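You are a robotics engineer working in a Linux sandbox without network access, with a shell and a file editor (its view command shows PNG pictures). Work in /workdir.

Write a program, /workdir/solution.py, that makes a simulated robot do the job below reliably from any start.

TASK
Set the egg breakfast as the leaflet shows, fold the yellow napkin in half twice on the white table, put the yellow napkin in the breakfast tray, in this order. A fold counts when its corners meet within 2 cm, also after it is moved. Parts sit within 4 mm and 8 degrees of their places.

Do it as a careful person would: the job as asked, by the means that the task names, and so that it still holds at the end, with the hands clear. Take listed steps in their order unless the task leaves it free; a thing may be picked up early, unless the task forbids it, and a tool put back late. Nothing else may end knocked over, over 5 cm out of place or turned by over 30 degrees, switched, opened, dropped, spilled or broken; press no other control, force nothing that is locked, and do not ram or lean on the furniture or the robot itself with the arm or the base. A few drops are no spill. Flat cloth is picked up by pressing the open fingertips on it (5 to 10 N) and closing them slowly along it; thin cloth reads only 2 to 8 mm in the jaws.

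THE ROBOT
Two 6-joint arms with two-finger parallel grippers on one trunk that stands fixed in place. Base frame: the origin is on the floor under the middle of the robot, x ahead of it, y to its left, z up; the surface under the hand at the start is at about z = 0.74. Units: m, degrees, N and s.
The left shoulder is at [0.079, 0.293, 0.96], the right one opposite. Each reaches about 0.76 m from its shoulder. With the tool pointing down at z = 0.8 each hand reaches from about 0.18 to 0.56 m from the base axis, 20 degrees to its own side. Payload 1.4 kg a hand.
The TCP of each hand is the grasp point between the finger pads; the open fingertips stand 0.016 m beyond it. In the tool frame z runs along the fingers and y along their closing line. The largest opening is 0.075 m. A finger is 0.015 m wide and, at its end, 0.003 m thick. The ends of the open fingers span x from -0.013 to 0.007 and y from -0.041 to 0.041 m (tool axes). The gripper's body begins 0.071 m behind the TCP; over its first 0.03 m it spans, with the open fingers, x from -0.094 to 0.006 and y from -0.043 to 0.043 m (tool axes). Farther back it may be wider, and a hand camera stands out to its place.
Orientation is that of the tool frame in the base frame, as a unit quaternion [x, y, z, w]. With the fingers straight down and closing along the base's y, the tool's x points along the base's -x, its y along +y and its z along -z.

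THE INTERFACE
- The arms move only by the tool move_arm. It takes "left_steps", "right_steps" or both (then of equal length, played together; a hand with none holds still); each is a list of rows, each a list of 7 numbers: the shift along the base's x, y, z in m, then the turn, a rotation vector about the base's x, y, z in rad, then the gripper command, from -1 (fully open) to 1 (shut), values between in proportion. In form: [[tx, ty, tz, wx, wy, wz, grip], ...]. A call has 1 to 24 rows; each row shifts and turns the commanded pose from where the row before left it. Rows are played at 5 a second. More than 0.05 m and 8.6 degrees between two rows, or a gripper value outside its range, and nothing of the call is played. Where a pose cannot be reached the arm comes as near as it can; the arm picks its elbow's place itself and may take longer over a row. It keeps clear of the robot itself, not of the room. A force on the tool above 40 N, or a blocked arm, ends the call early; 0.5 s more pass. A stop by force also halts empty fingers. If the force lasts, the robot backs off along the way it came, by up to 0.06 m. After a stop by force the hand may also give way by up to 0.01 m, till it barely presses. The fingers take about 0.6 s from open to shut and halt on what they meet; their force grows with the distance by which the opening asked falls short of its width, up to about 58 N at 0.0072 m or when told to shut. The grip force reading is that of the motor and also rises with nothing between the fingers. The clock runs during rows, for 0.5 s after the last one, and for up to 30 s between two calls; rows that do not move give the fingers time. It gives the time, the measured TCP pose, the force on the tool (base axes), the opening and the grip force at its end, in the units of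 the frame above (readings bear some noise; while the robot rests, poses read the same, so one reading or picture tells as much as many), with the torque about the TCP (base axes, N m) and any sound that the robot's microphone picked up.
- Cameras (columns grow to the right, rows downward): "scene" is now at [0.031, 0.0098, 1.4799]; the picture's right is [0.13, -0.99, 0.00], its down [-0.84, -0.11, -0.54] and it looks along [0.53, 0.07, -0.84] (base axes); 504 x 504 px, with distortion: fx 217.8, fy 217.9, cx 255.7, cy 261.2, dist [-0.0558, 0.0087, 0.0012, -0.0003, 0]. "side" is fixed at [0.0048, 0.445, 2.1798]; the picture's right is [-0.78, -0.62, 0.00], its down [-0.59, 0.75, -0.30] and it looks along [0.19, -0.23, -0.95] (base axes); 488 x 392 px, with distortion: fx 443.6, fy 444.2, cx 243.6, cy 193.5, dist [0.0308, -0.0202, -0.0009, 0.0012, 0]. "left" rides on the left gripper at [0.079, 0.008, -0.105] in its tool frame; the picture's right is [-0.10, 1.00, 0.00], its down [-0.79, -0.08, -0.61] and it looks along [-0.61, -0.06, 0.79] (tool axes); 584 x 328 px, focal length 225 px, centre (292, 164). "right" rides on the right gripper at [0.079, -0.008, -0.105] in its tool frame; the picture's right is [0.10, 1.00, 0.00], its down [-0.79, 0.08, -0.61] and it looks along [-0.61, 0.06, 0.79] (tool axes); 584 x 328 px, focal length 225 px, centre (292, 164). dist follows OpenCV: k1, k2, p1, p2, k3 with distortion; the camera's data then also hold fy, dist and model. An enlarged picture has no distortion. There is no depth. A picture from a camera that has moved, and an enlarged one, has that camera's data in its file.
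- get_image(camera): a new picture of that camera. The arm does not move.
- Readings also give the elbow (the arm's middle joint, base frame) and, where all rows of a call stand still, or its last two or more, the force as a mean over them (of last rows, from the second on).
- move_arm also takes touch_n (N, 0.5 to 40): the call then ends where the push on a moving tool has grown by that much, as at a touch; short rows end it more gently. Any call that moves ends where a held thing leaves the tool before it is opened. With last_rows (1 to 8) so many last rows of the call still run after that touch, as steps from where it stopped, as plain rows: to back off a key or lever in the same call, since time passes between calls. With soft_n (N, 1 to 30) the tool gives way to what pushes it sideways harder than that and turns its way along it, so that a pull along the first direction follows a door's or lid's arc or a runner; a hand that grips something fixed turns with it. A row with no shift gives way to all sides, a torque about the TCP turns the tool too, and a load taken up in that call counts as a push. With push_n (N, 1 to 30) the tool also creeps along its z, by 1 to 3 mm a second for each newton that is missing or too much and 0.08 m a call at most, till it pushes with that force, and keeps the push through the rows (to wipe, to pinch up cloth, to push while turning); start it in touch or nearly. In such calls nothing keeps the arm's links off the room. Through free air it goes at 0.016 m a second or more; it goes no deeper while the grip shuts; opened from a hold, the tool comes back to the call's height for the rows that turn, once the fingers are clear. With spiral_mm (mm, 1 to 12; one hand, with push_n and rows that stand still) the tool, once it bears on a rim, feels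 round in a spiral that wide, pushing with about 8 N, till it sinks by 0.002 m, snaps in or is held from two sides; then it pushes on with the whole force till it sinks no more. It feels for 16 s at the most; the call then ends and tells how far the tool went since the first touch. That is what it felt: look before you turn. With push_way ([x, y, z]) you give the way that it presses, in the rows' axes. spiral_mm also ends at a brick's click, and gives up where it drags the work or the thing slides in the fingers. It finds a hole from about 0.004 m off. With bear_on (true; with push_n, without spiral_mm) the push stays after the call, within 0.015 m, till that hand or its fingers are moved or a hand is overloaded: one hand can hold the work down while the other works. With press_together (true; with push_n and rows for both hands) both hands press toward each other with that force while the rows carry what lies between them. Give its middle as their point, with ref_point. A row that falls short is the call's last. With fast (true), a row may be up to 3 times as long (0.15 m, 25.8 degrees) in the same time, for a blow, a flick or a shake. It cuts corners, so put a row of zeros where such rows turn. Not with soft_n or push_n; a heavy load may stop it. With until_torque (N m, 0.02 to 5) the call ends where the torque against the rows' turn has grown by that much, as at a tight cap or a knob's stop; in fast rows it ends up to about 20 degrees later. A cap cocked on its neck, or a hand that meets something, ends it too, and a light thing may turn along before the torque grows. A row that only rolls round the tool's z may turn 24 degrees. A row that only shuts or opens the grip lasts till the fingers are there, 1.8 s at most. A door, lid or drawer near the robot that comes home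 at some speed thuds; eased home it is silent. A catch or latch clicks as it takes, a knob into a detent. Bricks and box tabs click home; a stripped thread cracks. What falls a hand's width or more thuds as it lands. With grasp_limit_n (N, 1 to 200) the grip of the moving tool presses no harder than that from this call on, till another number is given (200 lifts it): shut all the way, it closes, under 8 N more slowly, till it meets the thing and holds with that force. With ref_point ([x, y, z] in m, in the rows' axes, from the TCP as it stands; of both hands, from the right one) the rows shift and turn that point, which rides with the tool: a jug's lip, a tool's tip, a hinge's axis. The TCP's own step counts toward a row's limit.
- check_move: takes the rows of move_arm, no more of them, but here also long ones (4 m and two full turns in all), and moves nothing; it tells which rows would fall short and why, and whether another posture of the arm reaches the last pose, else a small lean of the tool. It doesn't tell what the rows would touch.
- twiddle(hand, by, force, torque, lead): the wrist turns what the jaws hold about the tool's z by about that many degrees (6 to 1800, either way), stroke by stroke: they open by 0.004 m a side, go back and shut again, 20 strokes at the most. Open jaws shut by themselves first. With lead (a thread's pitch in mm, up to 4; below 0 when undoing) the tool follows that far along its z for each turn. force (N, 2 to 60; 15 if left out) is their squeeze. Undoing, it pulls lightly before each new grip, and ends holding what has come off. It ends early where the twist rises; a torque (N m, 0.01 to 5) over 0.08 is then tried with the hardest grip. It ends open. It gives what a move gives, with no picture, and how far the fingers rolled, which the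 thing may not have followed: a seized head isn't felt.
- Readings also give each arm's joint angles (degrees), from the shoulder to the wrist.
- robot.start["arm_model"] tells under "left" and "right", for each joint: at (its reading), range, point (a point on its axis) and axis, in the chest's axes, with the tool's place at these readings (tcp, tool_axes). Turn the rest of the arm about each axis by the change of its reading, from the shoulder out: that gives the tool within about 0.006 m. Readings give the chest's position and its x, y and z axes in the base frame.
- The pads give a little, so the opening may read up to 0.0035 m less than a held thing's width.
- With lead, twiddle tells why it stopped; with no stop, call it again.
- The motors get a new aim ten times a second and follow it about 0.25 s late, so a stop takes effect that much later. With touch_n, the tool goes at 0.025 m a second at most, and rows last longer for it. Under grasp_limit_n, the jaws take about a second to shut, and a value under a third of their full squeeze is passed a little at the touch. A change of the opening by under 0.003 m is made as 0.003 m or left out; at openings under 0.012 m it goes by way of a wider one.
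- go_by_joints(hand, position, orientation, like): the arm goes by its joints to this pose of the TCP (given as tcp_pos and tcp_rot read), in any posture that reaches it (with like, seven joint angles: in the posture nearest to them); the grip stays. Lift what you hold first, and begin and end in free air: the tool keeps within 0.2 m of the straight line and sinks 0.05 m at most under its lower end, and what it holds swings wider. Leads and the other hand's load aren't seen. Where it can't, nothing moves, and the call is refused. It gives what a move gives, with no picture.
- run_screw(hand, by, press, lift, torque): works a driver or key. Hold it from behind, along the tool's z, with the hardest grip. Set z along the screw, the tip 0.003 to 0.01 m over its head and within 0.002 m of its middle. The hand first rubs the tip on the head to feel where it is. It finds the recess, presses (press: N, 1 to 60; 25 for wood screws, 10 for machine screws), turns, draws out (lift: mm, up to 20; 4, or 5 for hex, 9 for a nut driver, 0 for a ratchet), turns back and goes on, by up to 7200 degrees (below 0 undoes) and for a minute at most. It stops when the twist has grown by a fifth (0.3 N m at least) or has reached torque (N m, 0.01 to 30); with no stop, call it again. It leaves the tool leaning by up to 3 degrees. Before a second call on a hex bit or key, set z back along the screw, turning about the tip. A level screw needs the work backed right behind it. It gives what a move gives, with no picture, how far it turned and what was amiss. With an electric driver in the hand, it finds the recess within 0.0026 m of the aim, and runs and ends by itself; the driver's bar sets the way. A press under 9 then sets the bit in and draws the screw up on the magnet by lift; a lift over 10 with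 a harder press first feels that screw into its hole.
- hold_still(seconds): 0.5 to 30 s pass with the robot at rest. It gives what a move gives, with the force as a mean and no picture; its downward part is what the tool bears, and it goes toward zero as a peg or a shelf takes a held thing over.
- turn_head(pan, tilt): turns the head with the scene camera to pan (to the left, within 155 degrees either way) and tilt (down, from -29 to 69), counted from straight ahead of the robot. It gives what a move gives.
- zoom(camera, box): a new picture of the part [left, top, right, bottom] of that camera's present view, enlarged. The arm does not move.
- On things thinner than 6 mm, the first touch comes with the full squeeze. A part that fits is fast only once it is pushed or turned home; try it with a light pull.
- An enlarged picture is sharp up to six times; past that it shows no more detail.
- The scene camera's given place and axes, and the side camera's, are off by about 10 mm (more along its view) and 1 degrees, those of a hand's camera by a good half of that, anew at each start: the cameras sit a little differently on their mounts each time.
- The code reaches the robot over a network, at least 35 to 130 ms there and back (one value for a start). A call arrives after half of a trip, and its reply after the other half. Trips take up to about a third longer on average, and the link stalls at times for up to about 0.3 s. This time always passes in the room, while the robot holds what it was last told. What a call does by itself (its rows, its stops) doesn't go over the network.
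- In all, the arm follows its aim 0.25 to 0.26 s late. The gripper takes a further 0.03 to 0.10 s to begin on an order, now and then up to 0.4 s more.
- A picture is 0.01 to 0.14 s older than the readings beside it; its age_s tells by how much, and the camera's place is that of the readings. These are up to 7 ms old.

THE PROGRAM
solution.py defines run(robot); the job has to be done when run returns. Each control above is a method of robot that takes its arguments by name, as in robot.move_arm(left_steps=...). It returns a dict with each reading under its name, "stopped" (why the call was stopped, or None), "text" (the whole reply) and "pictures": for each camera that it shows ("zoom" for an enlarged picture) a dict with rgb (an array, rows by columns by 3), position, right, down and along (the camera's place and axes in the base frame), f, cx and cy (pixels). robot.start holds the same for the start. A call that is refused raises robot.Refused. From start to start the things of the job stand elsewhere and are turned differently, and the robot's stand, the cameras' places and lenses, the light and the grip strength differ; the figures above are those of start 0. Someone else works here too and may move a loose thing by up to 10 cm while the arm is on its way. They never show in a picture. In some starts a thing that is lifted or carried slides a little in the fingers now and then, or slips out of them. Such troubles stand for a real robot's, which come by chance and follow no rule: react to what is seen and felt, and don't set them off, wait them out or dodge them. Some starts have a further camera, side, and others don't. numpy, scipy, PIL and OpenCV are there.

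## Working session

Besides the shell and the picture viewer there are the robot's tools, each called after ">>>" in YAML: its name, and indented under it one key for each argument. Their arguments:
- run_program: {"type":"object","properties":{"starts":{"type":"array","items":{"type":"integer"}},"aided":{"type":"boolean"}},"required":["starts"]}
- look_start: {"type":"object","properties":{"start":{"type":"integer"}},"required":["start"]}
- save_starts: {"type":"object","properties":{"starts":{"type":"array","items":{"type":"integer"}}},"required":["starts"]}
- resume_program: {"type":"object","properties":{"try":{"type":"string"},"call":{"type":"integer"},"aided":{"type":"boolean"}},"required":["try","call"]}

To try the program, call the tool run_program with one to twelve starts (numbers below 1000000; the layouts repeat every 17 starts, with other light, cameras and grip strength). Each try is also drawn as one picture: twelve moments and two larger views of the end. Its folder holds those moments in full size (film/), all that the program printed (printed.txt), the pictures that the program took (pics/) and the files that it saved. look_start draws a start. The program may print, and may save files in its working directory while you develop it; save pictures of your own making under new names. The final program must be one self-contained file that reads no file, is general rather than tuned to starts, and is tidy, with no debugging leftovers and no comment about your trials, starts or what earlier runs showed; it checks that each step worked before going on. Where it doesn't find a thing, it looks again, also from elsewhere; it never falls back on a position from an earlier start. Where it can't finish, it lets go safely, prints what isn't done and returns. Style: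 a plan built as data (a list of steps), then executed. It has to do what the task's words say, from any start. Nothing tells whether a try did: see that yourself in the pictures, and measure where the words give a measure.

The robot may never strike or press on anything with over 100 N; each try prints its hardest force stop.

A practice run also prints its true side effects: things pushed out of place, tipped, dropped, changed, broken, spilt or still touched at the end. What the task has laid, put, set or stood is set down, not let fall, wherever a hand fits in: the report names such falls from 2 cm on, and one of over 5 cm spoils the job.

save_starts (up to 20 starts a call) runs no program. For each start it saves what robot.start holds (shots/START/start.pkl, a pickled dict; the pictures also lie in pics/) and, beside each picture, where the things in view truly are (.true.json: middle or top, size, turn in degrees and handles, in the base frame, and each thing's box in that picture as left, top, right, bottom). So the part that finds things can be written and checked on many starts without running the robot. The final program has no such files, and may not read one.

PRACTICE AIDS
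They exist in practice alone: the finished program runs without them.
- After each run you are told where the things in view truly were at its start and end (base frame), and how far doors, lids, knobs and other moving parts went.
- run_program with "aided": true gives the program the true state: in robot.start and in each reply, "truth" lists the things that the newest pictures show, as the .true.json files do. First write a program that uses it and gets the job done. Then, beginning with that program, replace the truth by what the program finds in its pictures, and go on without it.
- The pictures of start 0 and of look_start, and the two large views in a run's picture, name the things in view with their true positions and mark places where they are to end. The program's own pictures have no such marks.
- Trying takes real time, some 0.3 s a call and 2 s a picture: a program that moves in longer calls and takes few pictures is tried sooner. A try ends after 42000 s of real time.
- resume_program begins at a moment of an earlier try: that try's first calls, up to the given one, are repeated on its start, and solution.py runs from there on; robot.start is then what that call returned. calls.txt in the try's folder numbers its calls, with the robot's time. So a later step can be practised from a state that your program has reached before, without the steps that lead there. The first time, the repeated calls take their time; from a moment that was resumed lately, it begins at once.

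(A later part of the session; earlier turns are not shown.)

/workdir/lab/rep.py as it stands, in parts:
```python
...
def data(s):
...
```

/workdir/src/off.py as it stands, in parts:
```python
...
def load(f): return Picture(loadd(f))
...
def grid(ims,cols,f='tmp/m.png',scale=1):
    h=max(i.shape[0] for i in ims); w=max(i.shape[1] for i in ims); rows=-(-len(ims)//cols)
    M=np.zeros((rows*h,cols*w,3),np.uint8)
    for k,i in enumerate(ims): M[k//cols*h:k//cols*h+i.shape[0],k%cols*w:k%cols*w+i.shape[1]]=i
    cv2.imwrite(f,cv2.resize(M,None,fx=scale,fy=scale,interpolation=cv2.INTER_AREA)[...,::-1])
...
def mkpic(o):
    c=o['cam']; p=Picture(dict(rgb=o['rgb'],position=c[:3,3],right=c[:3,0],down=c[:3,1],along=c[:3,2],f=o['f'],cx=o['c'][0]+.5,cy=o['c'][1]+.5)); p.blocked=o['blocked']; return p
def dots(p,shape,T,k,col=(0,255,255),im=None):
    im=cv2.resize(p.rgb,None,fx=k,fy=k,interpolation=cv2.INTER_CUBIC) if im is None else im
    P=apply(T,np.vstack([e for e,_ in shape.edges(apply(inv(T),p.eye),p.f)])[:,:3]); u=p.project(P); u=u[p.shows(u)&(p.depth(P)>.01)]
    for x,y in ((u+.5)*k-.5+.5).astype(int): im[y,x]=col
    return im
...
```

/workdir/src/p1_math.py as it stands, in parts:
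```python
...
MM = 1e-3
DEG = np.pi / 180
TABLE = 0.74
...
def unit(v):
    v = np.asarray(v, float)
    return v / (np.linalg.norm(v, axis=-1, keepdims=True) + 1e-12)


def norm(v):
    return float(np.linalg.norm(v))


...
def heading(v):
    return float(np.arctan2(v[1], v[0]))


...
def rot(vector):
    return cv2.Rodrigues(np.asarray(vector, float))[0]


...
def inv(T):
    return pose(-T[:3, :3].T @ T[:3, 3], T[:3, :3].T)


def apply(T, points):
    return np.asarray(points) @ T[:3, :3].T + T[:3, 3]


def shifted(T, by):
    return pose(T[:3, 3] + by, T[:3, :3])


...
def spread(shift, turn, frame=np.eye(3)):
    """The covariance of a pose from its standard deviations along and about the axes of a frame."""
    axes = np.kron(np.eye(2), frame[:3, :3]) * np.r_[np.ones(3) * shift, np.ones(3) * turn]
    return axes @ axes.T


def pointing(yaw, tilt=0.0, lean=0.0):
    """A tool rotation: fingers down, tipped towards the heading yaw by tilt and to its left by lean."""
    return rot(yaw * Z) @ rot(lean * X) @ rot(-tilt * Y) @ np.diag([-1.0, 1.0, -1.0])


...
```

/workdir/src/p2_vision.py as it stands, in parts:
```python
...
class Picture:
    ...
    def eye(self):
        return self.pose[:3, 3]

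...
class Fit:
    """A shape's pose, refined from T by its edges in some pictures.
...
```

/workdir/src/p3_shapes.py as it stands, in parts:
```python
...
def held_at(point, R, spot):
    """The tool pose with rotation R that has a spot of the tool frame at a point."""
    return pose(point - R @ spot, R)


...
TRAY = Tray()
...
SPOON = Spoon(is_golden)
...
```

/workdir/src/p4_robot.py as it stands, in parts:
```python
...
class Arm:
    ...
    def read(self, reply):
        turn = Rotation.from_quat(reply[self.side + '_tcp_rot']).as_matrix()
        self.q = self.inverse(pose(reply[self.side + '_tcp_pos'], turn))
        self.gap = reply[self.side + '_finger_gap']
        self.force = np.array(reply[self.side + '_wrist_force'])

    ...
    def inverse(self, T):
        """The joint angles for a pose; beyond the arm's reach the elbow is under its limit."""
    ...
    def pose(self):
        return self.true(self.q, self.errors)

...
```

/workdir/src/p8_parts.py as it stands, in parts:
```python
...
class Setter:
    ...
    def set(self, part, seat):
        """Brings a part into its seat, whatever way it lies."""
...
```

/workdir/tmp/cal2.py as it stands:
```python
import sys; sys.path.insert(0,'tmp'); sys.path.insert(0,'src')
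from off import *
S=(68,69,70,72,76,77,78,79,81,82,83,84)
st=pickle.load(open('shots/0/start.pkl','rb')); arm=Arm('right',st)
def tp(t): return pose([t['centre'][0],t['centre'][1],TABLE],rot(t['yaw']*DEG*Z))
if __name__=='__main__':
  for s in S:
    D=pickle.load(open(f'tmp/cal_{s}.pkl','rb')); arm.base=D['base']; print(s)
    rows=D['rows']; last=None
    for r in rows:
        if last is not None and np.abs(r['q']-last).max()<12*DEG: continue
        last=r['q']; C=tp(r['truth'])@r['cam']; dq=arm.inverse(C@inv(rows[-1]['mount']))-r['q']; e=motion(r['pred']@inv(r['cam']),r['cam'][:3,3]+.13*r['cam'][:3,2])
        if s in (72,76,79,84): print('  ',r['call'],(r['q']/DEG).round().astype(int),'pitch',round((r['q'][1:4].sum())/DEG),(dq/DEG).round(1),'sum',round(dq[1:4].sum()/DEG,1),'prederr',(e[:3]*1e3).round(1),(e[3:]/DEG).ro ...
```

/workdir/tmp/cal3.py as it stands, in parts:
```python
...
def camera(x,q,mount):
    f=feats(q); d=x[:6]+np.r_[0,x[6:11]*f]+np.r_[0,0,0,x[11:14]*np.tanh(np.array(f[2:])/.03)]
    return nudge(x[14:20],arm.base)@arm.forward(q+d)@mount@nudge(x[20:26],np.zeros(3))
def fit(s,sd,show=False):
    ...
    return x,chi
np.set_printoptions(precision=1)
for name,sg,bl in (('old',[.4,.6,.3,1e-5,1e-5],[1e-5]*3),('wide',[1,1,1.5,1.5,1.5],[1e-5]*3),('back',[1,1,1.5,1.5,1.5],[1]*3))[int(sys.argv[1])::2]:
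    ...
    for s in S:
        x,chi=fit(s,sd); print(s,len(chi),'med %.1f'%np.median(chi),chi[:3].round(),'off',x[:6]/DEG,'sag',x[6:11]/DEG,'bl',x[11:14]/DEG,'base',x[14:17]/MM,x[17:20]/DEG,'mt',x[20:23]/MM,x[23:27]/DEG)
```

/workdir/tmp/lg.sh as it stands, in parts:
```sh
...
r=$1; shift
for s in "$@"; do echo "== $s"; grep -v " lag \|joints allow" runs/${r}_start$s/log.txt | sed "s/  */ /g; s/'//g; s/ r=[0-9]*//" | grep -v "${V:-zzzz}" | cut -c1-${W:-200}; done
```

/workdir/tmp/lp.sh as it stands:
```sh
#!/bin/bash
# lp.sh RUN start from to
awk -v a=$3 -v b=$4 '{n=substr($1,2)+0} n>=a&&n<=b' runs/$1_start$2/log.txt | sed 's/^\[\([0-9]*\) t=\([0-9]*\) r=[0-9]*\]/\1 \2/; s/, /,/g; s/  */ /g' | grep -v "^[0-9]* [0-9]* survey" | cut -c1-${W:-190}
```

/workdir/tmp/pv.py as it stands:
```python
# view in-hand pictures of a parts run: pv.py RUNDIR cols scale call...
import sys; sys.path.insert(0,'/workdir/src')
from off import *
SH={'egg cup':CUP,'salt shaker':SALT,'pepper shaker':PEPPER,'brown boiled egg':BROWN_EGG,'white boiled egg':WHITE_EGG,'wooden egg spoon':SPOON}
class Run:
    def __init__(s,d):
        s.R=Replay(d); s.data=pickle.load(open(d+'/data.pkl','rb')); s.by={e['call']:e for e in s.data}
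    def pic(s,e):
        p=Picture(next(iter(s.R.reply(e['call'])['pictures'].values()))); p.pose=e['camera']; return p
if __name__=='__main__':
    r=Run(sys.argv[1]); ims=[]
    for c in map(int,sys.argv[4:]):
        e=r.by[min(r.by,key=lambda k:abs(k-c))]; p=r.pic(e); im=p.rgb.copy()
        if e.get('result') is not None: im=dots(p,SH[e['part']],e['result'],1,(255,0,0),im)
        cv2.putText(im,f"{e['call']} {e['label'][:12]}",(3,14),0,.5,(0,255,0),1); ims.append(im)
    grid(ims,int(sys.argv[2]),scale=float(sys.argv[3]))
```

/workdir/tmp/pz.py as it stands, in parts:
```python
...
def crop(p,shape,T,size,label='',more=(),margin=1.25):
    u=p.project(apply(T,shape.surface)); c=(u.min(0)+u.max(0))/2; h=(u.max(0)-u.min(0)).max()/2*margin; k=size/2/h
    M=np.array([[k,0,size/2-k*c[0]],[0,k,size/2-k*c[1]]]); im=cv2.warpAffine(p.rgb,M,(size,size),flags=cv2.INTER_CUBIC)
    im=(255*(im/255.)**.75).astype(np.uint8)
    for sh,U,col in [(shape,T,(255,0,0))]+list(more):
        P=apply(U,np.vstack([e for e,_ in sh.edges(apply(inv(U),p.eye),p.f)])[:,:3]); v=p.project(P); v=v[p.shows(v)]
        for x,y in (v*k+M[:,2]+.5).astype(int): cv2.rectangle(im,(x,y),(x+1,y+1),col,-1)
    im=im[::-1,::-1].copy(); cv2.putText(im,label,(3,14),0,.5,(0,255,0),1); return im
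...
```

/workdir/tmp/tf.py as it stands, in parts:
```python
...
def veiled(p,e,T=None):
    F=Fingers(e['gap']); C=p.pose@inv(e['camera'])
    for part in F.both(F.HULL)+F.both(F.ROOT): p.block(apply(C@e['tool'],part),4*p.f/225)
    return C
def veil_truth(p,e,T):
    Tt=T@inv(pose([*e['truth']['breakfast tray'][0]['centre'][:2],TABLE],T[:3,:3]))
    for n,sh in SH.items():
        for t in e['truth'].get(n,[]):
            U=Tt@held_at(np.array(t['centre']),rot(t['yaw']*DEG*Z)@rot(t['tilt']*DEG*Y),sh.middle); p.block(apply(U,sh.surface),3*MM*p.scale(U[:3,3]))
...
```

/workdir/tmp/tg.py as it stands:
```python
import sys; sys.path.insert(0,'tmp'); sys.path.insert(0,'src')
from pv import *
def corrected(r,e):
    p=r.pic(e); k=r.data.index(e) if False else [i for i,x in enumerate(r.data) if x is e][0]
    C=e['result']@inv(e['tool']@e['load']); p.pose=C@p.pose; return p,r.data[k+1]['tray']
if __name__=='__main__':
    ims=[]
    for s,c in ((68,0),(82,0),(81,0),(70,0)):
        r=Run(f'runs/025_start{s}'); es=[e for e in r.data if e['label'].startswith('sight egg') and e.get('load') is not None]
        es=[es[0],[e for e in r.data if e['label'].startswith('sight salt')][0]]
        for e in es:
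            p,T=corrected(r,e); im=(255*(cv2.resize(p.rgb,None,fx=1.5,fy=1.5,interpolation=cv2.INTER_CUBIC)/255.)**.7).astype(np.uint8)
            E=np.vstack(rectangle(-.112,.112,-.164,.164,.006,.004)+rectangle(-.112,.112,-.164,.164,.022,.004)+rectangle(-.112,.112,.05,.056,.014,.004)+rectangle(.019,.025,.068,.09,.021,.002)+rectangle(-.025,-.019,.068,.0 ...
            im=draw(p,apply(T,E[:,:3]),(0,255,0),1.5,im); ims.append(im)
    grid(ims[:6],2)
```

```bash
cd /workdir && cat > tmp/cal4.py <<'P'
src=open('tmp/cal3.py').read(); exec(src[:src.index("np.set_printoptions(precision=1)")])
np.set_printoptions(precision=1)
sd=np.r_[np.radians([1,1.2,1.2,3,2,3]),np.radians([.5,.6,.7,1e-5,1e-5]),[1e-7]*3,[12*MM]*3,[.4*DEG]*3,MM,MM,2*MM,[.3*DEG]*3,.5*DEG]
X_=[]
for s in S:
    x,chi=fit(s,sd); X_.append(x); print(s,'med %.1f'%np.median(chi),chi[:3].round(),'off',x[:6]/DEG,'sag',x[6:9]/DEG,'base',x[14:17]/MM,x[17:20]/DEG,'mt',x[20:23]/MM)
pickle.dump(X_,open('tmp/calx.pkl','wb'))
def err(x,T):
    q=arm.inverse(T); x=x.copy(); x[20:]=0; return (camera(x,q,np.eye(4))[:3,3]-T[:3,3])/MM
for px,py,pz,tilt in ((.26,-.46,1.0,0),(.35,-.3,.95,0),(.35,-.3,.8,0),(.35,-.1,.8,0),(.45,-.3,.8,0),(.5,-.1,.8,20),(.6,-.1,.8,40),(.35,-.5,.8,0),(.3,0,.8,0)):
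    T=pose([px,py,pz],pointing(heading([px-.06,py+.3]),tilt*DEG)); E=np.array([err(x,T) for x in X_]); print((px,py,pz,tilt),'mean',E.mean(0),'sd',E.std(0))
P
python3 tmp/cal4.py | sed 's/  */ /g'
```

```text
68 med 5.6 [15. 43. 5.] off [-0.6 -0.3 0.2 1.6 1.6 -3.2] sag [ 0.6 -0.1 0.3] base [8.1 2.9 1.1] [-0.2 -0.3 -0.1] mt [0.3 0.6 0.7]
69 med 3.1 [2. 2. 5.] off [-0.6 0.3 0.1 2.3 -0.4 -1.2] sag [0.3 0.1 0.6] base [8.2 5.4 0.5] [-0.6 -0.9 -0.1] mt [ 0.8 -0.4 2. ]
70 med 5.6 [6. 4. 6.] off [-0. 0.2 -0.8 -0.5 -2. 1.6] sag [ 0.6 -0.3 0.4] base [-4.2 6.3 1.8] [-0.1 -0.2 -0. ] mt [0. 0.9 0.2]
72 med 4.1 [10. 10. 7.] off [ 0.3 -0.7 -1. -1. -0.9 1.2] sag [0.6 0.5 0. ] base [-8.9 1.8 -3.9] [ 0. -0.3 0. ] mt [ 2.4 -1.9 -0.9]
76 med 5.9 [11. 7. 13.] off [-0.6 0.2 -0.5 3.7 0.8 -4.8] sag [ 0.3 -0.3 0.2] base [11.1 0.2 -2.3] [ 0.2 0.1 -0.1] mt [-0.5 -0.9 -1.3]
77 med 3.4 [6. 4. 5.] off [-0.2 0.1 -0. 2.8 -1. -2.6] sag [ 0.2 -0.1 0.5] base [ 9.9 8. -1.9] [-0.2 -0.4 -0. ] mt [ 0.5 -0. 0.5]
78 med 4.1 [ 7. 3. 13.] off [ 0. 0.2 -0.4 4.8 -1.5 -5. ] sag [ 0.4 -0.4 1. ] base [17.8 5.8 -2.2] [ 0. -0.6 0. ] mt [ 0.7 -0.5 1.2]
79 med 5.1 [ 7. 7. 11.] off [-0.1 -0.2 -1.1 0.7 -1.4 0.2] sag [0.4 0.5 0.1] base [ 0. 0.4 -4.6] [ 0.2 -0.1 -0. ] mt [-2.7 -3.5 -2. ]
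81 med 2.9 [9. 7. 3.] off [-0.2 -0.2 0.3 2. -0.9 -2.1] sag [-0.1 0. 0.2] base [ 8.8 9.9 -3.4] [-0.3 -0.7 -0. ] mt [-0.5 -0.1 -1.1]
82 med 2.9 [2. 6. 3.] off [ 0.1 -0.3 -0. -0.6 -0.9 -0.5] sag [0.2 0.4 0.7] base [-0.5 2.1 -1. ] [-0.5 -0.8 0. ] mt [-0.3 -0.4 -0.5]
83 med 4.2 [23. 19. 7.] off [-0.8 0.1 0.6 2.6 2.5 -5.1] sag [ 0.2 -0.2 0.7] base [13.2 2.7 -0.2] [-0.6 -0.4 -0.1] mt [-0.2 -0.9 1.7]
84 med 3.5 [4. 3. 4.] off [-0.8 0.5 -0.9 3.2 1.7 0.3] sag [ 0.4 -0.3 0.8] base [ 8. -0.9 -2.4] [ 0.1 -0.5 -0.1] mt [ 0.7 -0.3 0.2]
(0.26, -0.46, 1.0, 0) mean [-1.1 4.9 2.1] sd [2.4 5.1 2. ]
(0.35, -0.3, 0.95, 0) mean [0.1 0.1 2. ] sd [1.7 2.5 1.9]
(0.35, -0.3, 0.8, 0) mean [ 1.1 -0.4 1.6] sd [1.8 2.2 1.8]
(0.35, -0.1, 0.8, 0) mean [ 4.2 -3.6 0.4] sd [2.7 5.6 1.6]
(0.45, -0.3, 0.8, 0) mean [ 0.5 -1. 1.2] sd [1.7 2.4 2.3]
(0.5, -0.1, 0.8, 20) mean [ 2. -4.4 -1.9] sd [2. 5.2 2.6]
(0.6, -0.1, 0.8, 40) mean [ 1.6 -4.5 -4.9] sd [2.1 5. 4.9]
(0.35, -0.5, 0.8, 0) mean [-0.4 3.6 1.5] sd [1.8 4.6 2.4]
(0.3, 0, 0.8, 0) mean [ 6.3 -4.5 -0.6] sd [4.4 7. 1.6]
```

```bash
cd /workdir && cat > tmp/th.py <<'P'
# true pose of the held part in the tool frame, from the tray-corrected camera
import sys; sys.path.insert(0,'tmp'); sys.path.insert(0,'src')
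from tf import *
def true_part(t,shape): return held_at(np.array(t['centre']),rot(t['yaw']*DEG*Z)@rot(t['tilt']*DEG*Y),shape.middle)
for s in map(int,sys.argv[1:]):
    r=Run(f'runs/025_start{s}'); prev=''; line=[]
    for k,e in enumerate(r.data[:-1]):
        if not e['label'].startswith('sight'):
            if line: print(s,name,' '.join(line))
            line=[]; continue
        if e.get('load') is None or e.get('result') is None or 'spoon' in e['label']: continue
        name=f"{e['call']} {e['part'][:5]}" if not line else name
        C=e['result']@inv(e['tool']@e['load']); T=r.data[k+1]['tray']; tr=e['truth']['breakfast tray'][0]
        if np.allclose(C,np.eye(4)): continue
        tool=pose([*tr['centre'][:2],TABLE],T[:3,:3])@inv(T)@C@e['tool']; sh=SH[e['part']]
        t=min(e['truth'][e['part']],key=lambda t:norm(np.array(t['centre'])-tool[:3,3]))
        m=apply(inv(tool),t['centre'])/MM
        if not line: m0=apply(e['load0'],sh.middle)/MM; line.append('|'); 
        d=m-m0; line.append(f"{d[0]:.0f},{d[1]:.0f},{d[2]:.0f}")
P
python3 tmp/th.py 68 69 70 72 76 77 78 79 81 82 83 84 | awk '{ if (NF>14) { s=""; for(i=1;i<=9;i++) s=s" "$i; s=s" ..."; for(i=NF-3;i<=NF;i++) s=s" "$i; print s } else print }'
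```

```text
68 28 egg c | 1,1,-2 3,1,-5 3,1,-6 3,0,-6 3,1,-7 3,1,-5
68 54 egg c | 2,0,-1 2,-0,0 2,0,0 2,0,-0 2,0,-0
68 76 salt  | 3,0,-2 3,-0,-3 2,-1,-3 2,-0,-2
 68 100 peppe | 1,-0,-2 -0,-2,2 -3,-4,3 0,-0,1 1,-1,0 ... 1,-0,-1 1,0,0 1,1,-0 -0,-1,1
68 162 peppe | -2,-0,-5 -2,-0,-5 -1,-0,-5 -7,-3,-3
68 208 white | 0,-0,0 1,0,-0 1,0,-0
69 28 egg c | 5,0,-3 4,-0,-3 5,1,-3 4,0,-4 3,1,-2
69 52 egg c | -0,1,0 0,1,-0 0,1,0 -2,1,0
69 72 salt  | 1,1,-2 1,1,-3 1,1,-3
69 94 peppe | 1,1,-1 1,1,0 1,0,-0 0,0,-0 -4,-3,2
69 117 brown | 2,0,-2 2,-1,-2 2,0,-2 2,0,-2 3,0,-2
69 138 white | 0,-2,2 -1,-2,2 3,0,1 3,-0,0 3,-0,-0 3,0,0
70 27 egg c | 2,-1,-2 2,-0,-4 2,-0,-5 2,-0,-5 2,1,-4
70 50 egg c | 2,1,-1 1,2,-1 1,1,-1 -1,2,1
70 72 salt  | -1,1,-1 -1,1,-2 0,1,-2 -0,0,-1 -0,0,-1
 70 94 peppe | 3,1,-4 3,1,-4 3,1,-4 4,1,-3 3,1,-3 ... 4,1,-4 4,2,-3 3,1,-4 4,2,-4
 70 162 peppe | 2,1,-3 1,1,-3 1,1,-3 1,1,-3 1,1,-3 ... 1,0,-2 0,0,-3 1,0,-3 -1,1,2
70 209 brown | 0,0,1 -2,-0,3 -2,0,2 -1,1,2 -1,-0,2 -0,1,1 -1,1,2
70 234 white | -1,-1,2 -1,-1,2 3,-0,-1 1,-2,2 3,-1,-2 -1,-2,2
 72 69 egg c | 10,-6,0 8,-7,-9 10,-7,-16 13,-7,-19 ... 48,-5,-30 51,-7,-32 51,-6,-31 24,-4,-26
72 120 salt  | 1,-6,-2 0,-7,-1 0,-7,-1 1,-7,-1 1,-7,-1 0,-7,-2 1,-6,-1 1,-6,-3
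72 155 peppe | 4,-5,-5 3,-6,-4 4,-5,-5 4,-6,-5 3,-6,-5 2,-7,-3
76 91 egg c | 1,4,1 2,5,-3 2,4,-3 2,5,-4 2,5,-4 2,5,-4
76 128 salt  | 2,5,0 3,5,1 3,5,-0 2,5,-0 3,4,-0 2,5,-0 3,4,-0 2,4,-1 2,4,-0
76 160 peppe | 2,3,1 2,2,2 3,1,1 1,0,0
76 182 brown | -10,4,-1
76 207 brown | 1,3,4 1,3,4 1,3,3
76 225 brown | -2,2,-1 -2,2,-1 -2,2,-1
77 27 egg c | 1,1,-1 2,1,-2 1,1,-2 1,0,-3 1,1,-2 2,1,-2
77 51 egg c | 1,1,-1 1,1,-2 0,1,-1 -2,0,-0
 77 75 salt | 2,1,-1 2,1,-2 2,1,-2 2,1,-1 2,1,-1 ... 1,-0,-2 2,0,-2 2,1,-1 1,-0,-2
 77 119 salt | 3,-1,-2 3,0,-2 3,-1,-3 2,0,-3 3,0,-3 ... 3,0,-2 3,0,-3 3,-0,-3 3,-0,-3
 77 172 salt | 1,-0,-4 0,0,-3 1,-0,-3 0,0,-3 1,1,-3 ... -2,0,-4 0,0,-3 0,0,-3 0,-0,-4
77 222 peppe | 1,-0,-2 2,-1,-1 2,-0,-1 2,-0,-1 2,0,-1 1,0,-2 2,-1,-3 2,-0,-2 2,-0,-1 -2,-2,1
78 28 egg c | 2,0,-2 4,0,-3 4,0,-4 3,0,-4 1,-0,-3
78 50 egg c | 1,0,-3 1,-0,-2 0,-0,-3 -1,-1,-1
78 74 salt  | 1,-0,-2 1,-0,-3 1,-0,-3 1,-0,-3 1,0,-2 1,-0,-2 1,-1,-2
 78 104 peppe | 1,0,-1 1,0,-2 1,-0,-1 0,-0,-1 1,-1,-2 ... 0,-0,-1 1,-0,-2 0,-0,-2 1,-0,-2
78 161 peppe | 2,-1,-1 2,-0,-2 2,0,-2 0,-0,-1
 78 186 brown | 2,2,6 2,2,5 2,2,5 2,1,3 2,1,2 ... 2,1,4 2,0,1 1,1,-1 2,1,3
78 236 brown | 1,1,3 0,1,2 1,1,3
78 254 brown | 1,2,-0 1,1,0 1,2,-0
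78 274 white | 2,0,-1 3,0,-1 2,0,-1 2,0,-1 2,0,-1 2,0,-1 2,0,-0 2,0,-1
 79 104 egg c | 7,1,2 4,4,-3 3,7,-5 2,10,-4 ... 2,9,-6 2,9,-7 3,9,-6 2,8,-7
 79 154 salt | 2,8,-3 2,8,-2 2,7,-3 2,7,-3 3,8,-3 ... 2,9,-4 2,9,-4 2,11,-3 3,10,-5
 81 28 egg c | 0,-2,3 0,-2,3 -2,-2,2 -3,-2,2 ... -7,-1,2 -7,-1,1 -9,-0,1 -10,-0,1
 81 75 egg c | 9,-2,-5 9,-2,-5 9,-2,-5 10,-1,-6 ... 8,-2,-5 8,-1,-5 7,-2,-6 7,-2,-5
 81 130 egg c | -1,-3,3 -1,-2,3 -2,-3,2 -3,-3,4 ... -4,-2,4 -4,-2,3 -6,-3,4 -6,-3,4
 81 172 egg c | 3,0,-0 3,0,-2 3,-0,-2 1,0,-1 ... -3,1,0 -2,1,-1 -6,1,-0 -5,1,-0
81 232 egg c | 4,-0,2 3,0,2 3,-0,2 3,0,2 5,-0,3
82 27 egg c | 4,2,-2 3,2,-2 3,2,-2 3,2,-2
 82 52 egg c | 9,2,-10 8,0,-10 8,1,-10 4,1,-10 ... 1,1,-7 1,1,-9 0,1,-8 -0,0,-8
82 100 egg c | -0,0,-2 -1,0,-2 -0,0,-2 -3,0,-1
 82 122 salt | -1,0,-1 -1,1,1 -2,0,1 -2,0,-1 -3,-0,-0 ... -2,1,-1 -2,1,-1 -2,0,-1 -3,0,-0
82 171 salt  | 5,0,2 5,0,1 4,0,2 5,0,2 4,1,2
82 193 peppe | 1,1,0 1,0,-1 1,0,-1
82 230 white | -2,-0,-1 -3,0,-1 -2,-0,-0 -2,-0,-0 -2,-0,-1 -2,-0,-1 -2,-0,-1
83 27 egg c | 4,1,-1 6,1,-3 7,1,-4 7,2,-4 5,2,-3
83 49 egg c | 1,0,0 1,0,1 1,0,0 1,1,0
 83 69 salt | 3,1,-2 3,1,-2 2,0,-2 3,1,-3 3,1,-3 ... 2,1,-3 3,1,-3 3,0,-3 3,1,-3
 83 122 salt | 1,1,-3 1,1,-3 0,1,-3 0,1,-2 0,1,-2 ... 1,1,-2 1,1,-2 -5,-4,2 -0,-1,2
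 83 171 salt | 3,-0,-2 2,0,-2 3,-0,-3 3,-0,-3 2,0,-3 ... 3,-0,-3 3,-1,-3 3,-1,-3 4,-0,-3
83 226 peppe | 1,-0,-1 0,-2,0 1,0,0 0,-1,0 0,0,1 -0,0,1 -2,-2,2
84 27 egg c | 2,0,-2 2,0,-1 2,0,-1 2,1,-2 0,2,-1
84 50 egg c | 0,3,-3 0,3,-3 -1,3,-3 0,3,-3 1,3,-4 1,3,-4 1,2,-5
84 76 salt  | 3,1,-3 3,1,-4 3,1,-4 3,1,-4 3,2,-5 -1,1,-4
84 101 peppe | 1,0,-2 0,1,-2 0,1,-2 -1,-3,-2
84 131 peppe | -2,-4,-0 -2,-4,0 -3,-4,-0
84 152 brown | -8,-1,3 -8,-2,3 -7,-2,3 -9,-2,3 -7,-1,3 -8,-1,3
84 201 white | 0,1,0 -0,0,-0 1,0,-0 0,0,-0 -0,0,-0
```

```bash
cd /workdir && cat > tmp/tb.py <<'P'
# pictures with the true pose of the part, from a fresh tray fit -> tmp/tb.pkl
import sys; sys.path.insert(0,'tmp'); sys.path.insert(0,'src')
from tf import *
def true_part(t,shape): return held_at(np.array(t['centre']),rot(t['yaw']*DEG*Z)@rot(t['tilt']*DEG*Y),shape.middle)
if __name__=='__main__':
  out=[]
  for s in (68,69,70,77,78,81,82,83,84):
    r=Run(f'runs/025_start{s}'); n=0
    for k,e in enumerate(r.data[:-1]):
        n=n+1 if e['label'].startswith('sight') else 0
        if not n or n>2 or e.get('load') is None or e.get('result') is None: continue
        p,T=corrected(r,e)
        if np.allclose(p.pose,e['camera']): continue
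        veiled(p,e); bl=p.blocked.copy(); veil_truth(p,e,T); f=Fit(TRAY,[p],T,spread(2*MM,.7*DEG),3*MM,p.eye+.14*p.pose[:3,2]); p.blocked=bl
        tr=e['truth']['breakfast tray'][0]; p.pose=pose([*tr['centre'][:2],TABLE],T[:3,:3])@inv(f.pose)@p.pose; tool=p.pose@inv(e['camera'])@e['tool']
        t=min(e['truth'][e['part']],key=lambda t:norm(np.array(t['centre'])-tool[:3,3]))
        U=tool@e['load0']; sh=SH[e['part']]; U=shifted(U,np.array(t['centre'])-apply(U,sh.middle))
        out.append(dict(s=s,call=e['call'],n=n,part=e['part'],rgb=p.rgb,cam=p.pose,f=p.f,c=p.centre,blocked=bl,T=U,tool=tool,t=t,sup=f.support))
  pickle.dump(out,open('tmp/tb.pkl','wb')); print(len(out))
P
python3 tmp/tb.py; cat > tmp/tb2.py <<'P'
import sys; sys.path.insert(0,'tmp'); sys.path.insert(0,'src')
from pv import *
O=pickle.load(open('tmp/tb.pkl','rb'))
for name,sh in SH.items():
    E=[]
    for o in O:
        if o['part']!=name or o['n']!=1: continue
        p=mkpic(o); m=apply(o['T'],sh.middle); f=Fit(sh,[p],o['T'],spread(4*MM,.3*DEG),3*MM,m); ray=unit(m-p.eye); ac=unit(np.cross(ray,Z)); d=f.x[:3]/MM
        E.append([d@ac,d@np.cross(ac,ray),d@ray,f.support*10,np.arccos(o['T'][2,2])/DEG-o['t']['tilt']])
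    E=np.array(E); print(name,len(E),'median',np.median(E,0),'mad',1.5*np.median(np.abs(E-np.median(E,0)),0)); print('   along',np.sort(E[:,2]).round(0))
P
python3 tmp/tb2.py
```

```text
134
egg cup 22 median [0.18 0.44 0.8  7.53 0.41] mad [0.69 0.57 0.85 0.77 0.57]
   along [-2. -1. -1. -1. -0.  0.  0.  1.  1.  1.  1.  1.  1.  1.  1.  1.  1.  1.  1.  2.  2.  2.]
salt shaker 14 median [ 0.05 -0.38  1.38  6.58 -0.23] mad [0.64 0.46 1.05 0.53 0.63]
   along [-1.  0.  1.  1.  1.  1.  1.  2.  2.  2.  2.  2.  3.  6.]
pepper shaker 12 median [ 0.18 -0.23  2.8   7.48 -0.82] mad [0.54 0.5  0.97 0.42 0.54]
   along [0. 2. 2. 2. 3. 3. 3. 3. 3. 3. 4. 6.]
brown boiled egg 8 median [ 0.94  0.64 -0.68  8.16  3.11] mad [0.9  0.65 1.56 1.28 6.29]
   along [-4. -2. -2. -1. -0.  0.  0.  8.]
white boiled egg 6 median [ 0.17 -0.18 -0.94  8.55 -0.5 ] mad [0.14 0.15 1.03 0.34 0.9 ]
   along [-4. -2. -1. -1. -0.  1.]
wooden egg spoon 6 median [ 0.14 -0.47  3.65  6.7  -0.26] mad [0.65 0.63 1.18 1.68 0.61]
   along [2. 2. 4. 4. 4. 5.]
```

```bash
cd /workdir && python3 - <<'P'
import sys; sys.path.insert(0,'tmp'); sys.path.insert(0,'src')
from pv import *
from pz import crop
O=pickle.load(open('tmp/tb.pkl','rb')); seen=set()
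for o in O:
    if o['part'] not in seen: seen.add(o['part']); print(o['t'])
ims=[]
for o in O:
    if 'spoon' in o['part'] and o['n']==1:
        p=mkpic(o); ims.append(crop(p,SPOON,o['T'],560,f"{o['s']}:{o['call']}",margin=1.1))
grid(ims,3)
P
```

```text
{'name': 'egg cup', 'centre': [0.593, 0.042, 0.781], 'size': [0.047, 0.047, 0.042], 'yaw': 165.0, 'tilt': 1, 'foot_top_z': [0.759, 0.802]}
{'name': 'salt shaker', 'centre': [0.591, -0.01, 0.799], 'size': [0.032, 0.032, 0.056], 'yaw': -67.0, 'tilt': 0, 'foot_top_z': [0.771, 0.828]}
{'name': 'pepper shaker', 'centre': [0.579, -0.066, 0.797], 'size': [0.032, 0.032, 0.056], 'yaw': -49.0, 'tilt': 2, 'foot_top_z': [0.768, 0.826]}
{'name': 'white boiled egg', 'centre': [0.569, -0.127, 0.816], 'size': [0.042, 0.042, 0.057], 'yaw': -82.0, 'tilt': 1, 'foot_top_z': [0.787, 0.844]}
{'name': 'wooden egg spoon', 'centre': [0.53, -0.034, 0.787], 'size': [0.113, 0.023, 0.007], 'yaw': -96.0, 'tilt': 1, 'foot_top_z': [0.783, 0.791]}
{'name': 'brown boiled egg', 'centre': [0.577, 0.039, 0.819], 'size': [0.042, 0.042, 0.057], 'yaw': -45.0, 'tilt': 2, 'foot_top_z': [0.79, 0.848]}
```

View /workdir/tmp/m.png

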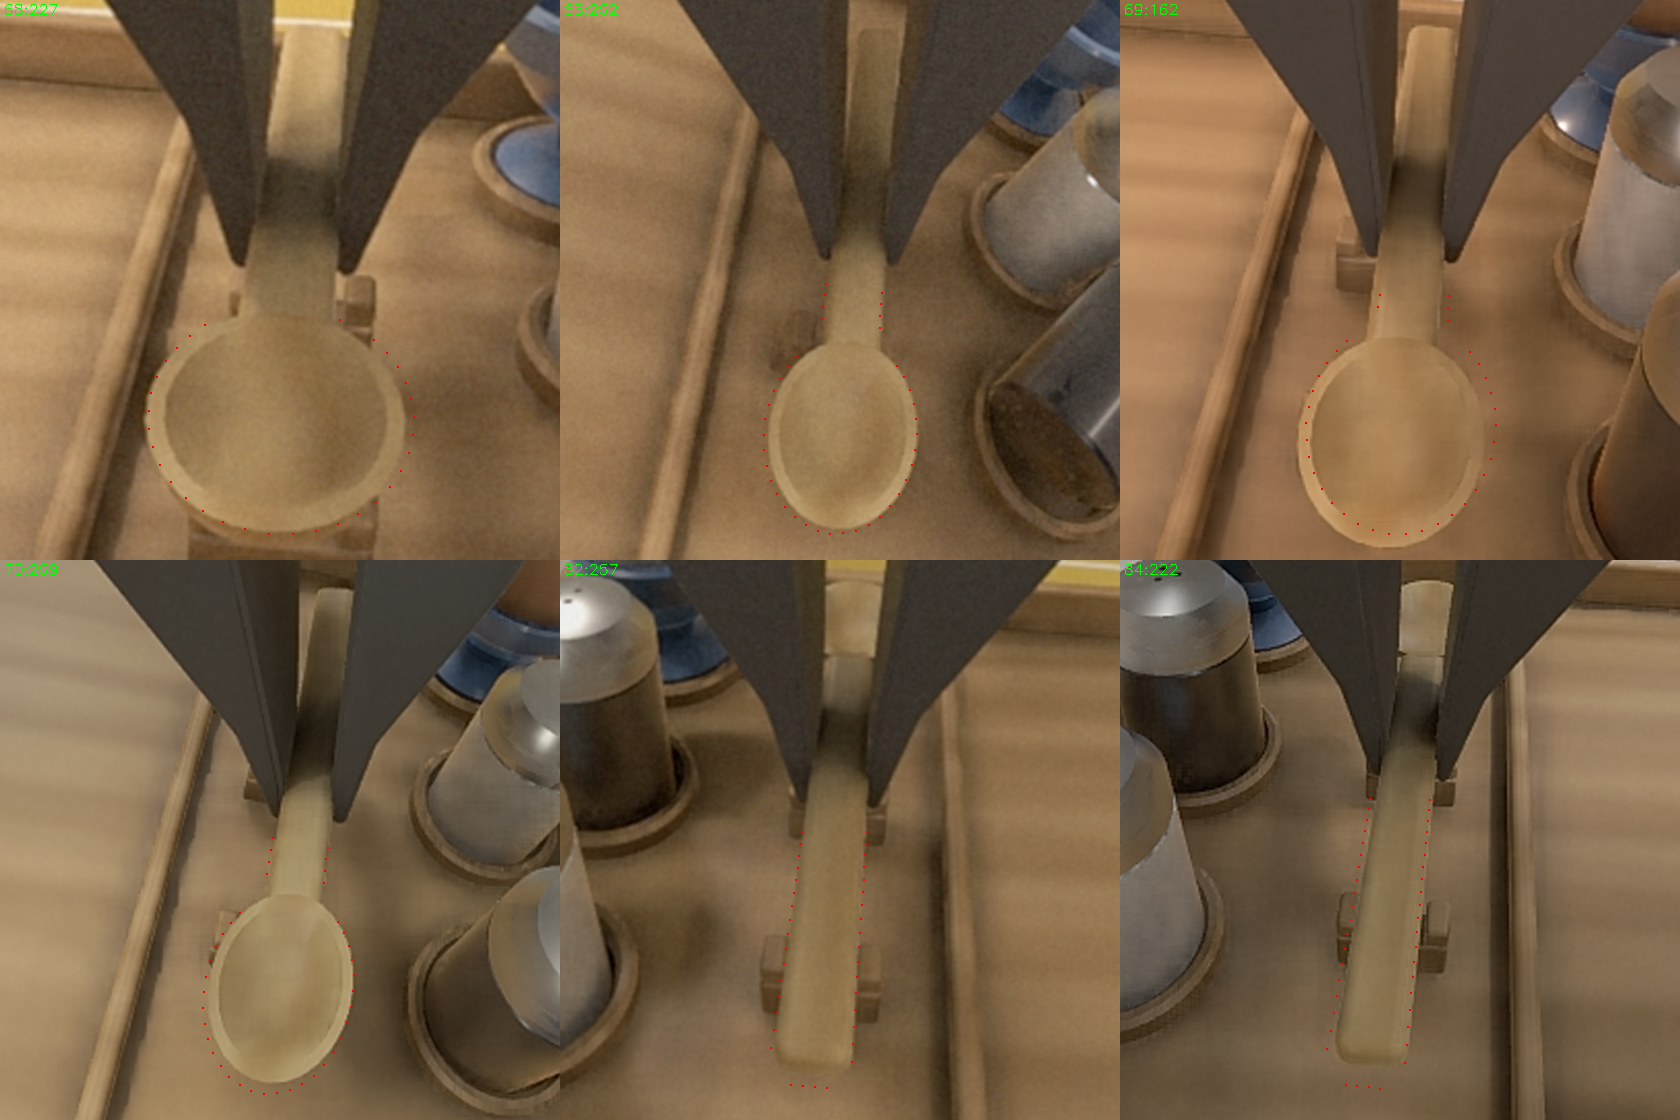

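```bash
cd /workdir && W=150 tmp/lp.sh 025 76 168 262 | grep -v "sight\|done"; echo; W=150 tmp/lp.sh 025 82 200 222;  python3 - <<'P'
import sys; sys.path.insert(0,'tmp'); sys.path.insert(0,'src')
from pv import *
ims=[]
for s,cs in ((76,(173,179,197,215)),(82,(207,)),(84,(189,144)),(78,(226,)),(77,(290,))):
    r=Run(f'runs/025_start{s}')
    for c in cs:
        e=r.by[min((k for k in r.by if r.by[k]['label'].startswith(('inspect','follow'))),key=lambda k:abs(k-c))]; p=r.pic(e); im=p.rgb.copy()
        if e.get('result') is not None: im=dots(p,SH[e['part']],e['result'],1,(0,255,0),im)
        t=e['truth'][e['part']][0]
        cv2.putText(im,f"{s}:{e['call']} {e['label'][:12]} true tilt {t['tilt']} yaw {t['yaw']}",(3,14),0,.5,(0,255,0),1); ims.append(im)
grid(ims,3)
P
```

```text
169 349 check [0.74] T0.67 err[-0.1,0.0,-0.8] tilt 1/0 
169 349 RESULT pepper shaker True [0.8,-0.5,0.7] 0 76 tray [0.485,-0.03]
169 349 == brown boiled egg
174 363 inspect [0.89,0.89,0.38,0.34] err[4.7,-0.8,-3.8] tilt 86/76 
176 372 follow [0.85] err[5.2,-0.6,-3.2] tilt 85/76 tool[-1.1,-2.8,26.0]
178 373 follow [0.83] err[5.2,-0.6,-3.2] tilt 84/76 tool[-0.1,0.0,9.7]
179 375 picked gap 41.6 tilt 11 q [-19,60,64,57,9,66] place q [26,47,89,48,12,64] via
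182 382 TROUBLE place the brown boiled egg does not show in the fingers
186 391 RESULT brown boiled egg False [130.2,-235.8,-34.1] 90 174 tray [0.485,-0.03]
186 391 == brown boiled egg
194 413 inspect [0.82,0.86,0.87,0.49] err[-0.1,-0.4,3.3] tilt 92/90 
198 426 follow [0.68] err[0.6,2.0,-0.7] tilt 92/90 tool[-11.6,-1.2,73.3]
200 432 follow [0.65] err[0.1,2.4,0.1] tilt 92/90 tool[0.5,1.7,18.1]
202 434 follow [0.65] err[-0.4,2.2,0.6] tilt 93/90 tool[-0.0,2.4,7.5]
204 435 follow [0.71] err[-0.5,2.7,1.7] tilt 93/90 tool[2.0,0.2,10.9]
205 437 picked gap 41.4 tilt 16 q [29,57,69,63,9,41] place q [27,47,90,47,12,64] via
214 447 check [0.82] T0.95 err[-0.5,0.2,-0.4] tilt 104/102 
214 447 RESULT brown boiled egg False [132.1,-233.7,-34.1] 102 143 tray [0.485,-0.03]
214 447 == brown boiled egg
218 457 follow [0.8] err[0.7,0.8,-1.3] tilt 104/102 tool[-7.3,1.0,66.3]
220 464 follow [0.71] err[0.5,0.5,-0.7] tilt 105/102 tool[0.3,0.2,18.6]
222 465 follow [0.71] err[-0.0,0.5,0.1] tilt 105/102 tool[0.4,-0.4,9.1]
223 467 picked gap 41.0 tilt 15 q [27,49,87,49,11,63] place q [32,39,99,38,-1,70] via
232 477 check [0.85] T0.90 err[-0.2,0.2,0.2] tilt 103/102 
232 477 RESULT brown boiled egg False [134.3,-236.5,-34.1] 102 142 tray [0.485,-0.03]
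232 477 == white boiled egg
236 483 inspect [0.84,0.25,0.3,0.23] err[-1.0,-2.0,-0.3] tilt 0/0 
238 487 follow [0.71] err[-1.0,-1.8,-0.7] tilt 0/0 tool[2.9,-1.3,20.3]
240 488 follow [0.73] err[-1.2,-1.8,-0.9] tilt 0/0 tool[1.1,-0.3,9.2]
241 491 picked gap 41.0 tilt 29 q [10,31,114,2,-5,11] place q [19,58,57,33,-4,10] 

200 372 check [0.77] T0.56 err[1.2,-0.2,-0.7] tilt 1/0 
200 372 done place
200 372 RESULT pepper shaker True [-1.3,1.4,0.7] 0 -127 tray [0.472,-0.074]
200 372 == brown boiled egg
204 379 inspect [0.93,0.95,0.43,0.91] err[-2.6,8.2,7.3] tilt 92/100 
204 379 TROUBLE pick there is no way to grip the brown boiled egg
204 379 done give_up
204 379 RESULT brown boiled egg False [-146.3,-51.7,-36.1] 100 -39 tray [0.472,-0.074]
204 379 == brown boiled egg
211 404 inspect [0.93,0.94,0.92,0.41] err[-2.1,5.4,5.1] tilt 95/100 
211 404 TROUBLE pick there is no way to grip the brown boiled egg
211 404 done give_up
211 404 RESULT brown boiled egg False [-146.3,-51.7,-36.1] 100 -39 tray [0.472,-0.074]
211 404 == brown boiled egg
218 432 inspect [0.93,0.95,0.43,0.92] err[-1.1,6.8,6.7] tilt 93/100 
218 432 TROUBLE pick there is no way to grip the brown boiled egg
218 432 done give_up
218 432 RESULT brown boiled egg False [-146.3,-51.7,-36.1] 100 -39 tray [0.472,-0.074]
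218 432 == white boiled egg
222 443 inspect [0.73,0.29,0.33,0.32] err[-3.0,3.5,4.7] tilt 1/0 
```

View /workdir/tmp/m.png

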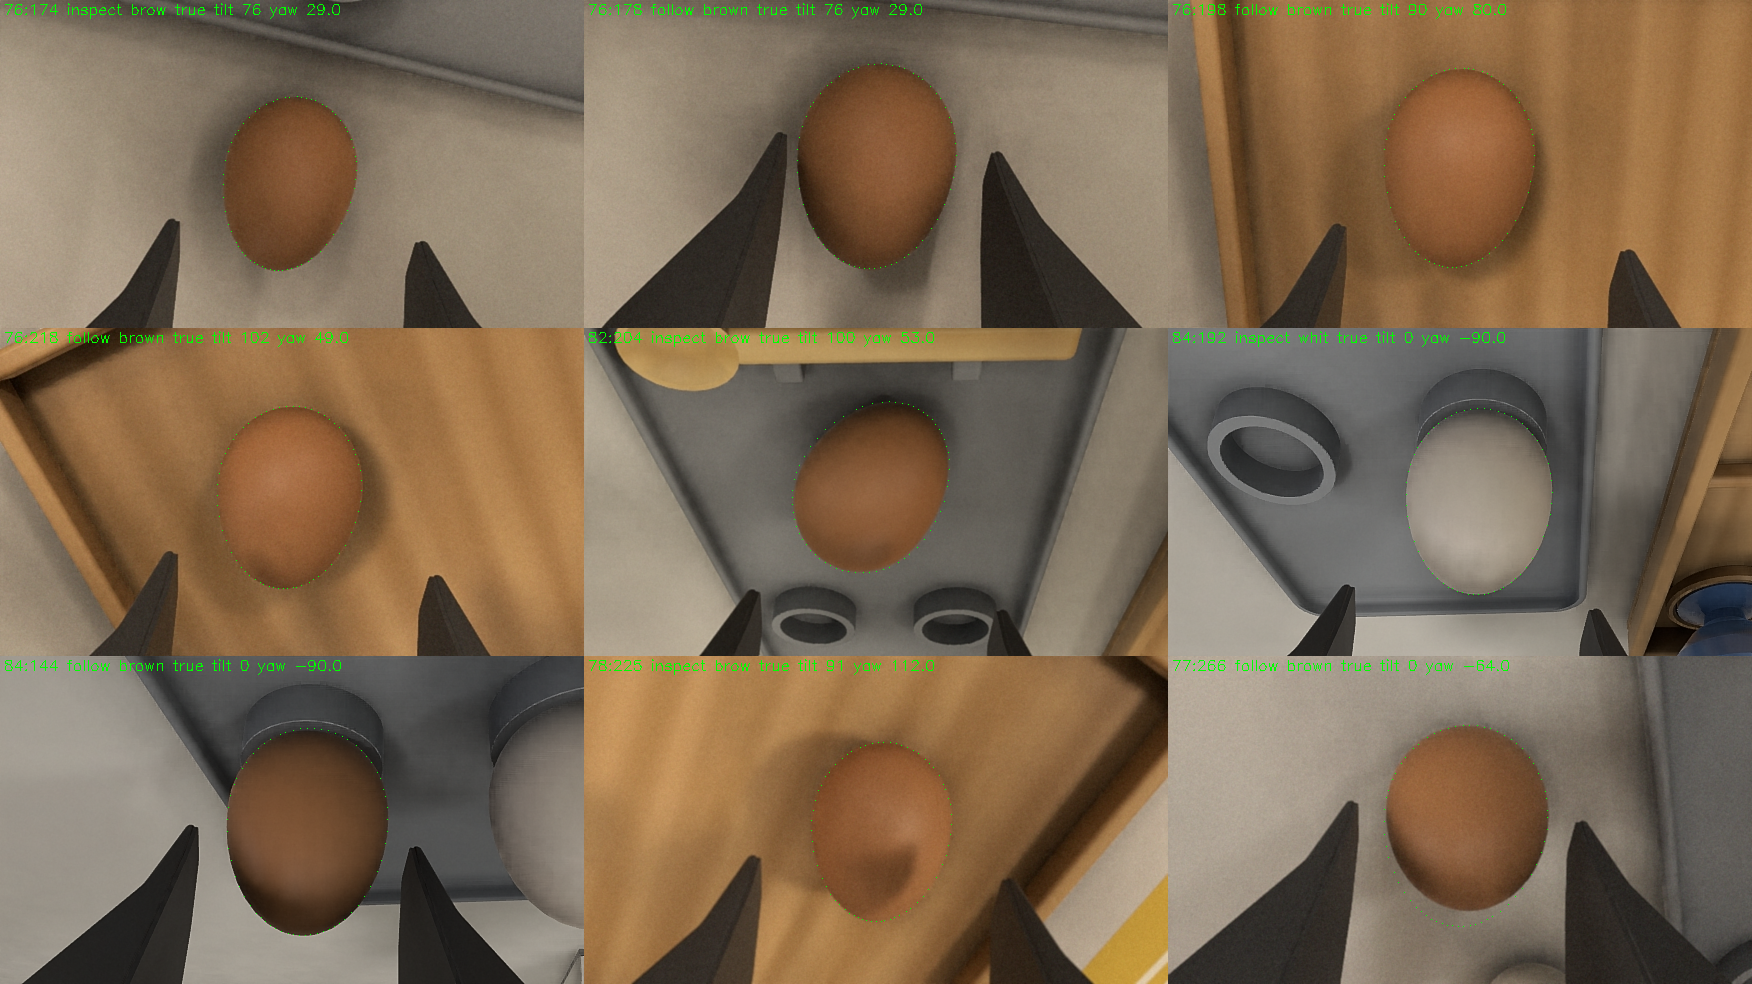

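```bash
cd /workdir && cat > tmp/mv.py <<'P'
import pickle,glob,sys,numpy as np
for d in sorted(sum((glob.glob(f'runs/{r}_start*') for r in sys.argv[1:]),[])):
    try: L=pickle.load(open(d+'/log.pkl','rb'))
    except Exception: continue
    last={}; tcp=None; out=[]
    for k,(n,a,r) in enumerate(L):
        if 'right_tcp_pos' in r: tcp=np.array([r['right_tcp_pos'],r['left_tcp_pos']]); gaps=(r['right_finger_gap'],r['left_finger_gap']); t=r['t']
        if 'truth' not in r or not r.get('pictures'): continue
        seen={}
        for x in r['truth']: seen.setdefault(x['name'],[]).append(x)
        for name,xs in seen.items():
            if name in last:
                k0,old=last[name]
                for x in xs[:1] if name=='breakfast tray' else xs:
                    if 'centre' not in x: continue
                    c=np.array(x['centre']); ds=[np.linalg.norm(c-o['centre']) for o in old if 'centre' in o]
                    if name=='egg cup' and len(old)<2: continue
                    if ds and min(ds)>.012:
                        o=np.array(old[int(np.argmin(ds))]['centre'])
                        path=np.array([[q['right_tcp_pos'],q['left_tcp_pos']] for _,_,q in L[max(k0-2,0):k+1] if 'right_tcp_pos' in q]+[tcp]).reshape(-1,3)
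                        near=min(np.linalg.norm(path-p,axis=1).min() for p in (o,c))
                        if near>(.25 if 'napkin' in name else .035): out.append(f"{name} calls {k0}-{k} t={t:.0f} by {((c-o)*1e3).round().astype(int).tolist()} near {near:.2f} yaw {old[int(np.argmin(ds))].get('yaw')}->{x.get('yaw')}")
            if name!='egg cup' or len(xs)==2: last[name]=(k,xs[:1] if name=='breakfast tray' else xs)
    if out: print(d[5:],' | '.join(out[:3]))
P
python3 tmp/mv.py 021 022 023 024 025
```

```text
021_start0 breakfast tray calls 26-34 t=72 by [19, 19, 0] near 0.32 yaw -97.0->-105.0
021_start2 breakfast tray calls 17-25 t=53 by [-10, 11, 0] near 0.19 yaw -84.0->-80.0 | breakfast tray calls 68-70 t=136 by [-61, 39, 0] near 0.21 yaw -78.0->-58.0
022_start17 breakfast tray calls 44-50 t=94 by [22, 22, 0] near 0.31 yaw -98.0->-106.0
022_start19 breakfast tray calls 28-36 t=70 by [-9, 10, 0] near 0.10 yaw -84.0->-80.0
024_start59 breakfast tray calls 348-350 t=425 by [11, 11, 0] near 0.14 yaw -94.0->-98.0 | egg cup calls 348-350 t=425 by [17, 2, -1] near 0.05 yaw -39.0->-43.0 | salt shaker calls 348-350 t=425 by [13, 1, -1] near 0.07 yaw -51.0->-55.0
025_start76 egg cup calls 48-52 t=133 by [236, 18, 14] near 0.04 yaw -31.0->-40.0 | egg cup calls 69-72 t=191 by [227, 9, 8] near 0.04 yaw -34.0->-46.0 | egg cup calls 72-80 t=209 by [107, -5, 0] near 0.04 yaw -33.0->-46.0
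025_start83 egg cup calls 23-27 t=79 by [169, 256, 13] near 0.04 yaw -89.0->-22.0
```

```bash
cd /workdir && grep -h "survey" runs/025_start*/log.txt | grep -c WRONG; for s in 68 70 76 77 79 83 84; do grep "survey.*WRONG" runs/025_start$s/log.txt | sed "s/^\[\([0-9]*\).*WRONG/$s \1/" | tr '\n' ';' | cut -c1-330; echo; done; python3 - <<'P'
import sys; sys.path.insert(0,'tmp'); sys.path.insert(0,'src')
from pv import *
ims=[]
for s in (76,77,79,83):
    r=Run(f'runs/025_start{s}'); es=[e for e in r.data if e['label']=='survey' and not e['hand']]
    for e in es[-2:] if s in (79,83) else es[-2:-1]:
        im=r.pic(e).rgb.copy(); cv2.putText(im,f"{s}:{e['call']}",(3,14),0,.5,(0,255,0),1); ims.append(im)
grid(ims,3)
P
```

```text
41
68 179 [('brown boiled egg', None)];68 190 [('brown boiled egg', None)];68 237 [('brown boiled egg', None), ('wooden egg spoon', 123)];68 269 [('brown boiled egg', None)];

70 152 [('pepper shaker', None)];

76 61 [('egg cup', 33)];76 116 [('egg cup', None)];76 190 [('egg cup', None)];

77 7 [('white boiled egg', 103), ('wooden egg spoon', 23)];77 16 [('white boiled egg', 97)];77 109 [('salt shaker', 273), ('white boiled egg', 90)];77 160 [('salt shaker', 313), ('white boiled egg', 90)];77 251 [('salt shaker', 239), ('brown boiled egg', None), ('white boiled egg', 88)];

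79 7 [('salt shaker', 343), ('white boiled egg', 131)];79 17 [('white boiled egg', 186)];79 33 [('white boiled egg', 125)];79 54 [('white boiled egg', 126)];79 85 [('white boiled egg', 127)];79 93 [('egg cup', None), ('white boiled egg', 127)];79 196 [('salt shaker', 333), ('white boiled egg', 464)];79 198 [('salt shaker', 347),

83 249 [('brown boiled egg', None)];
```

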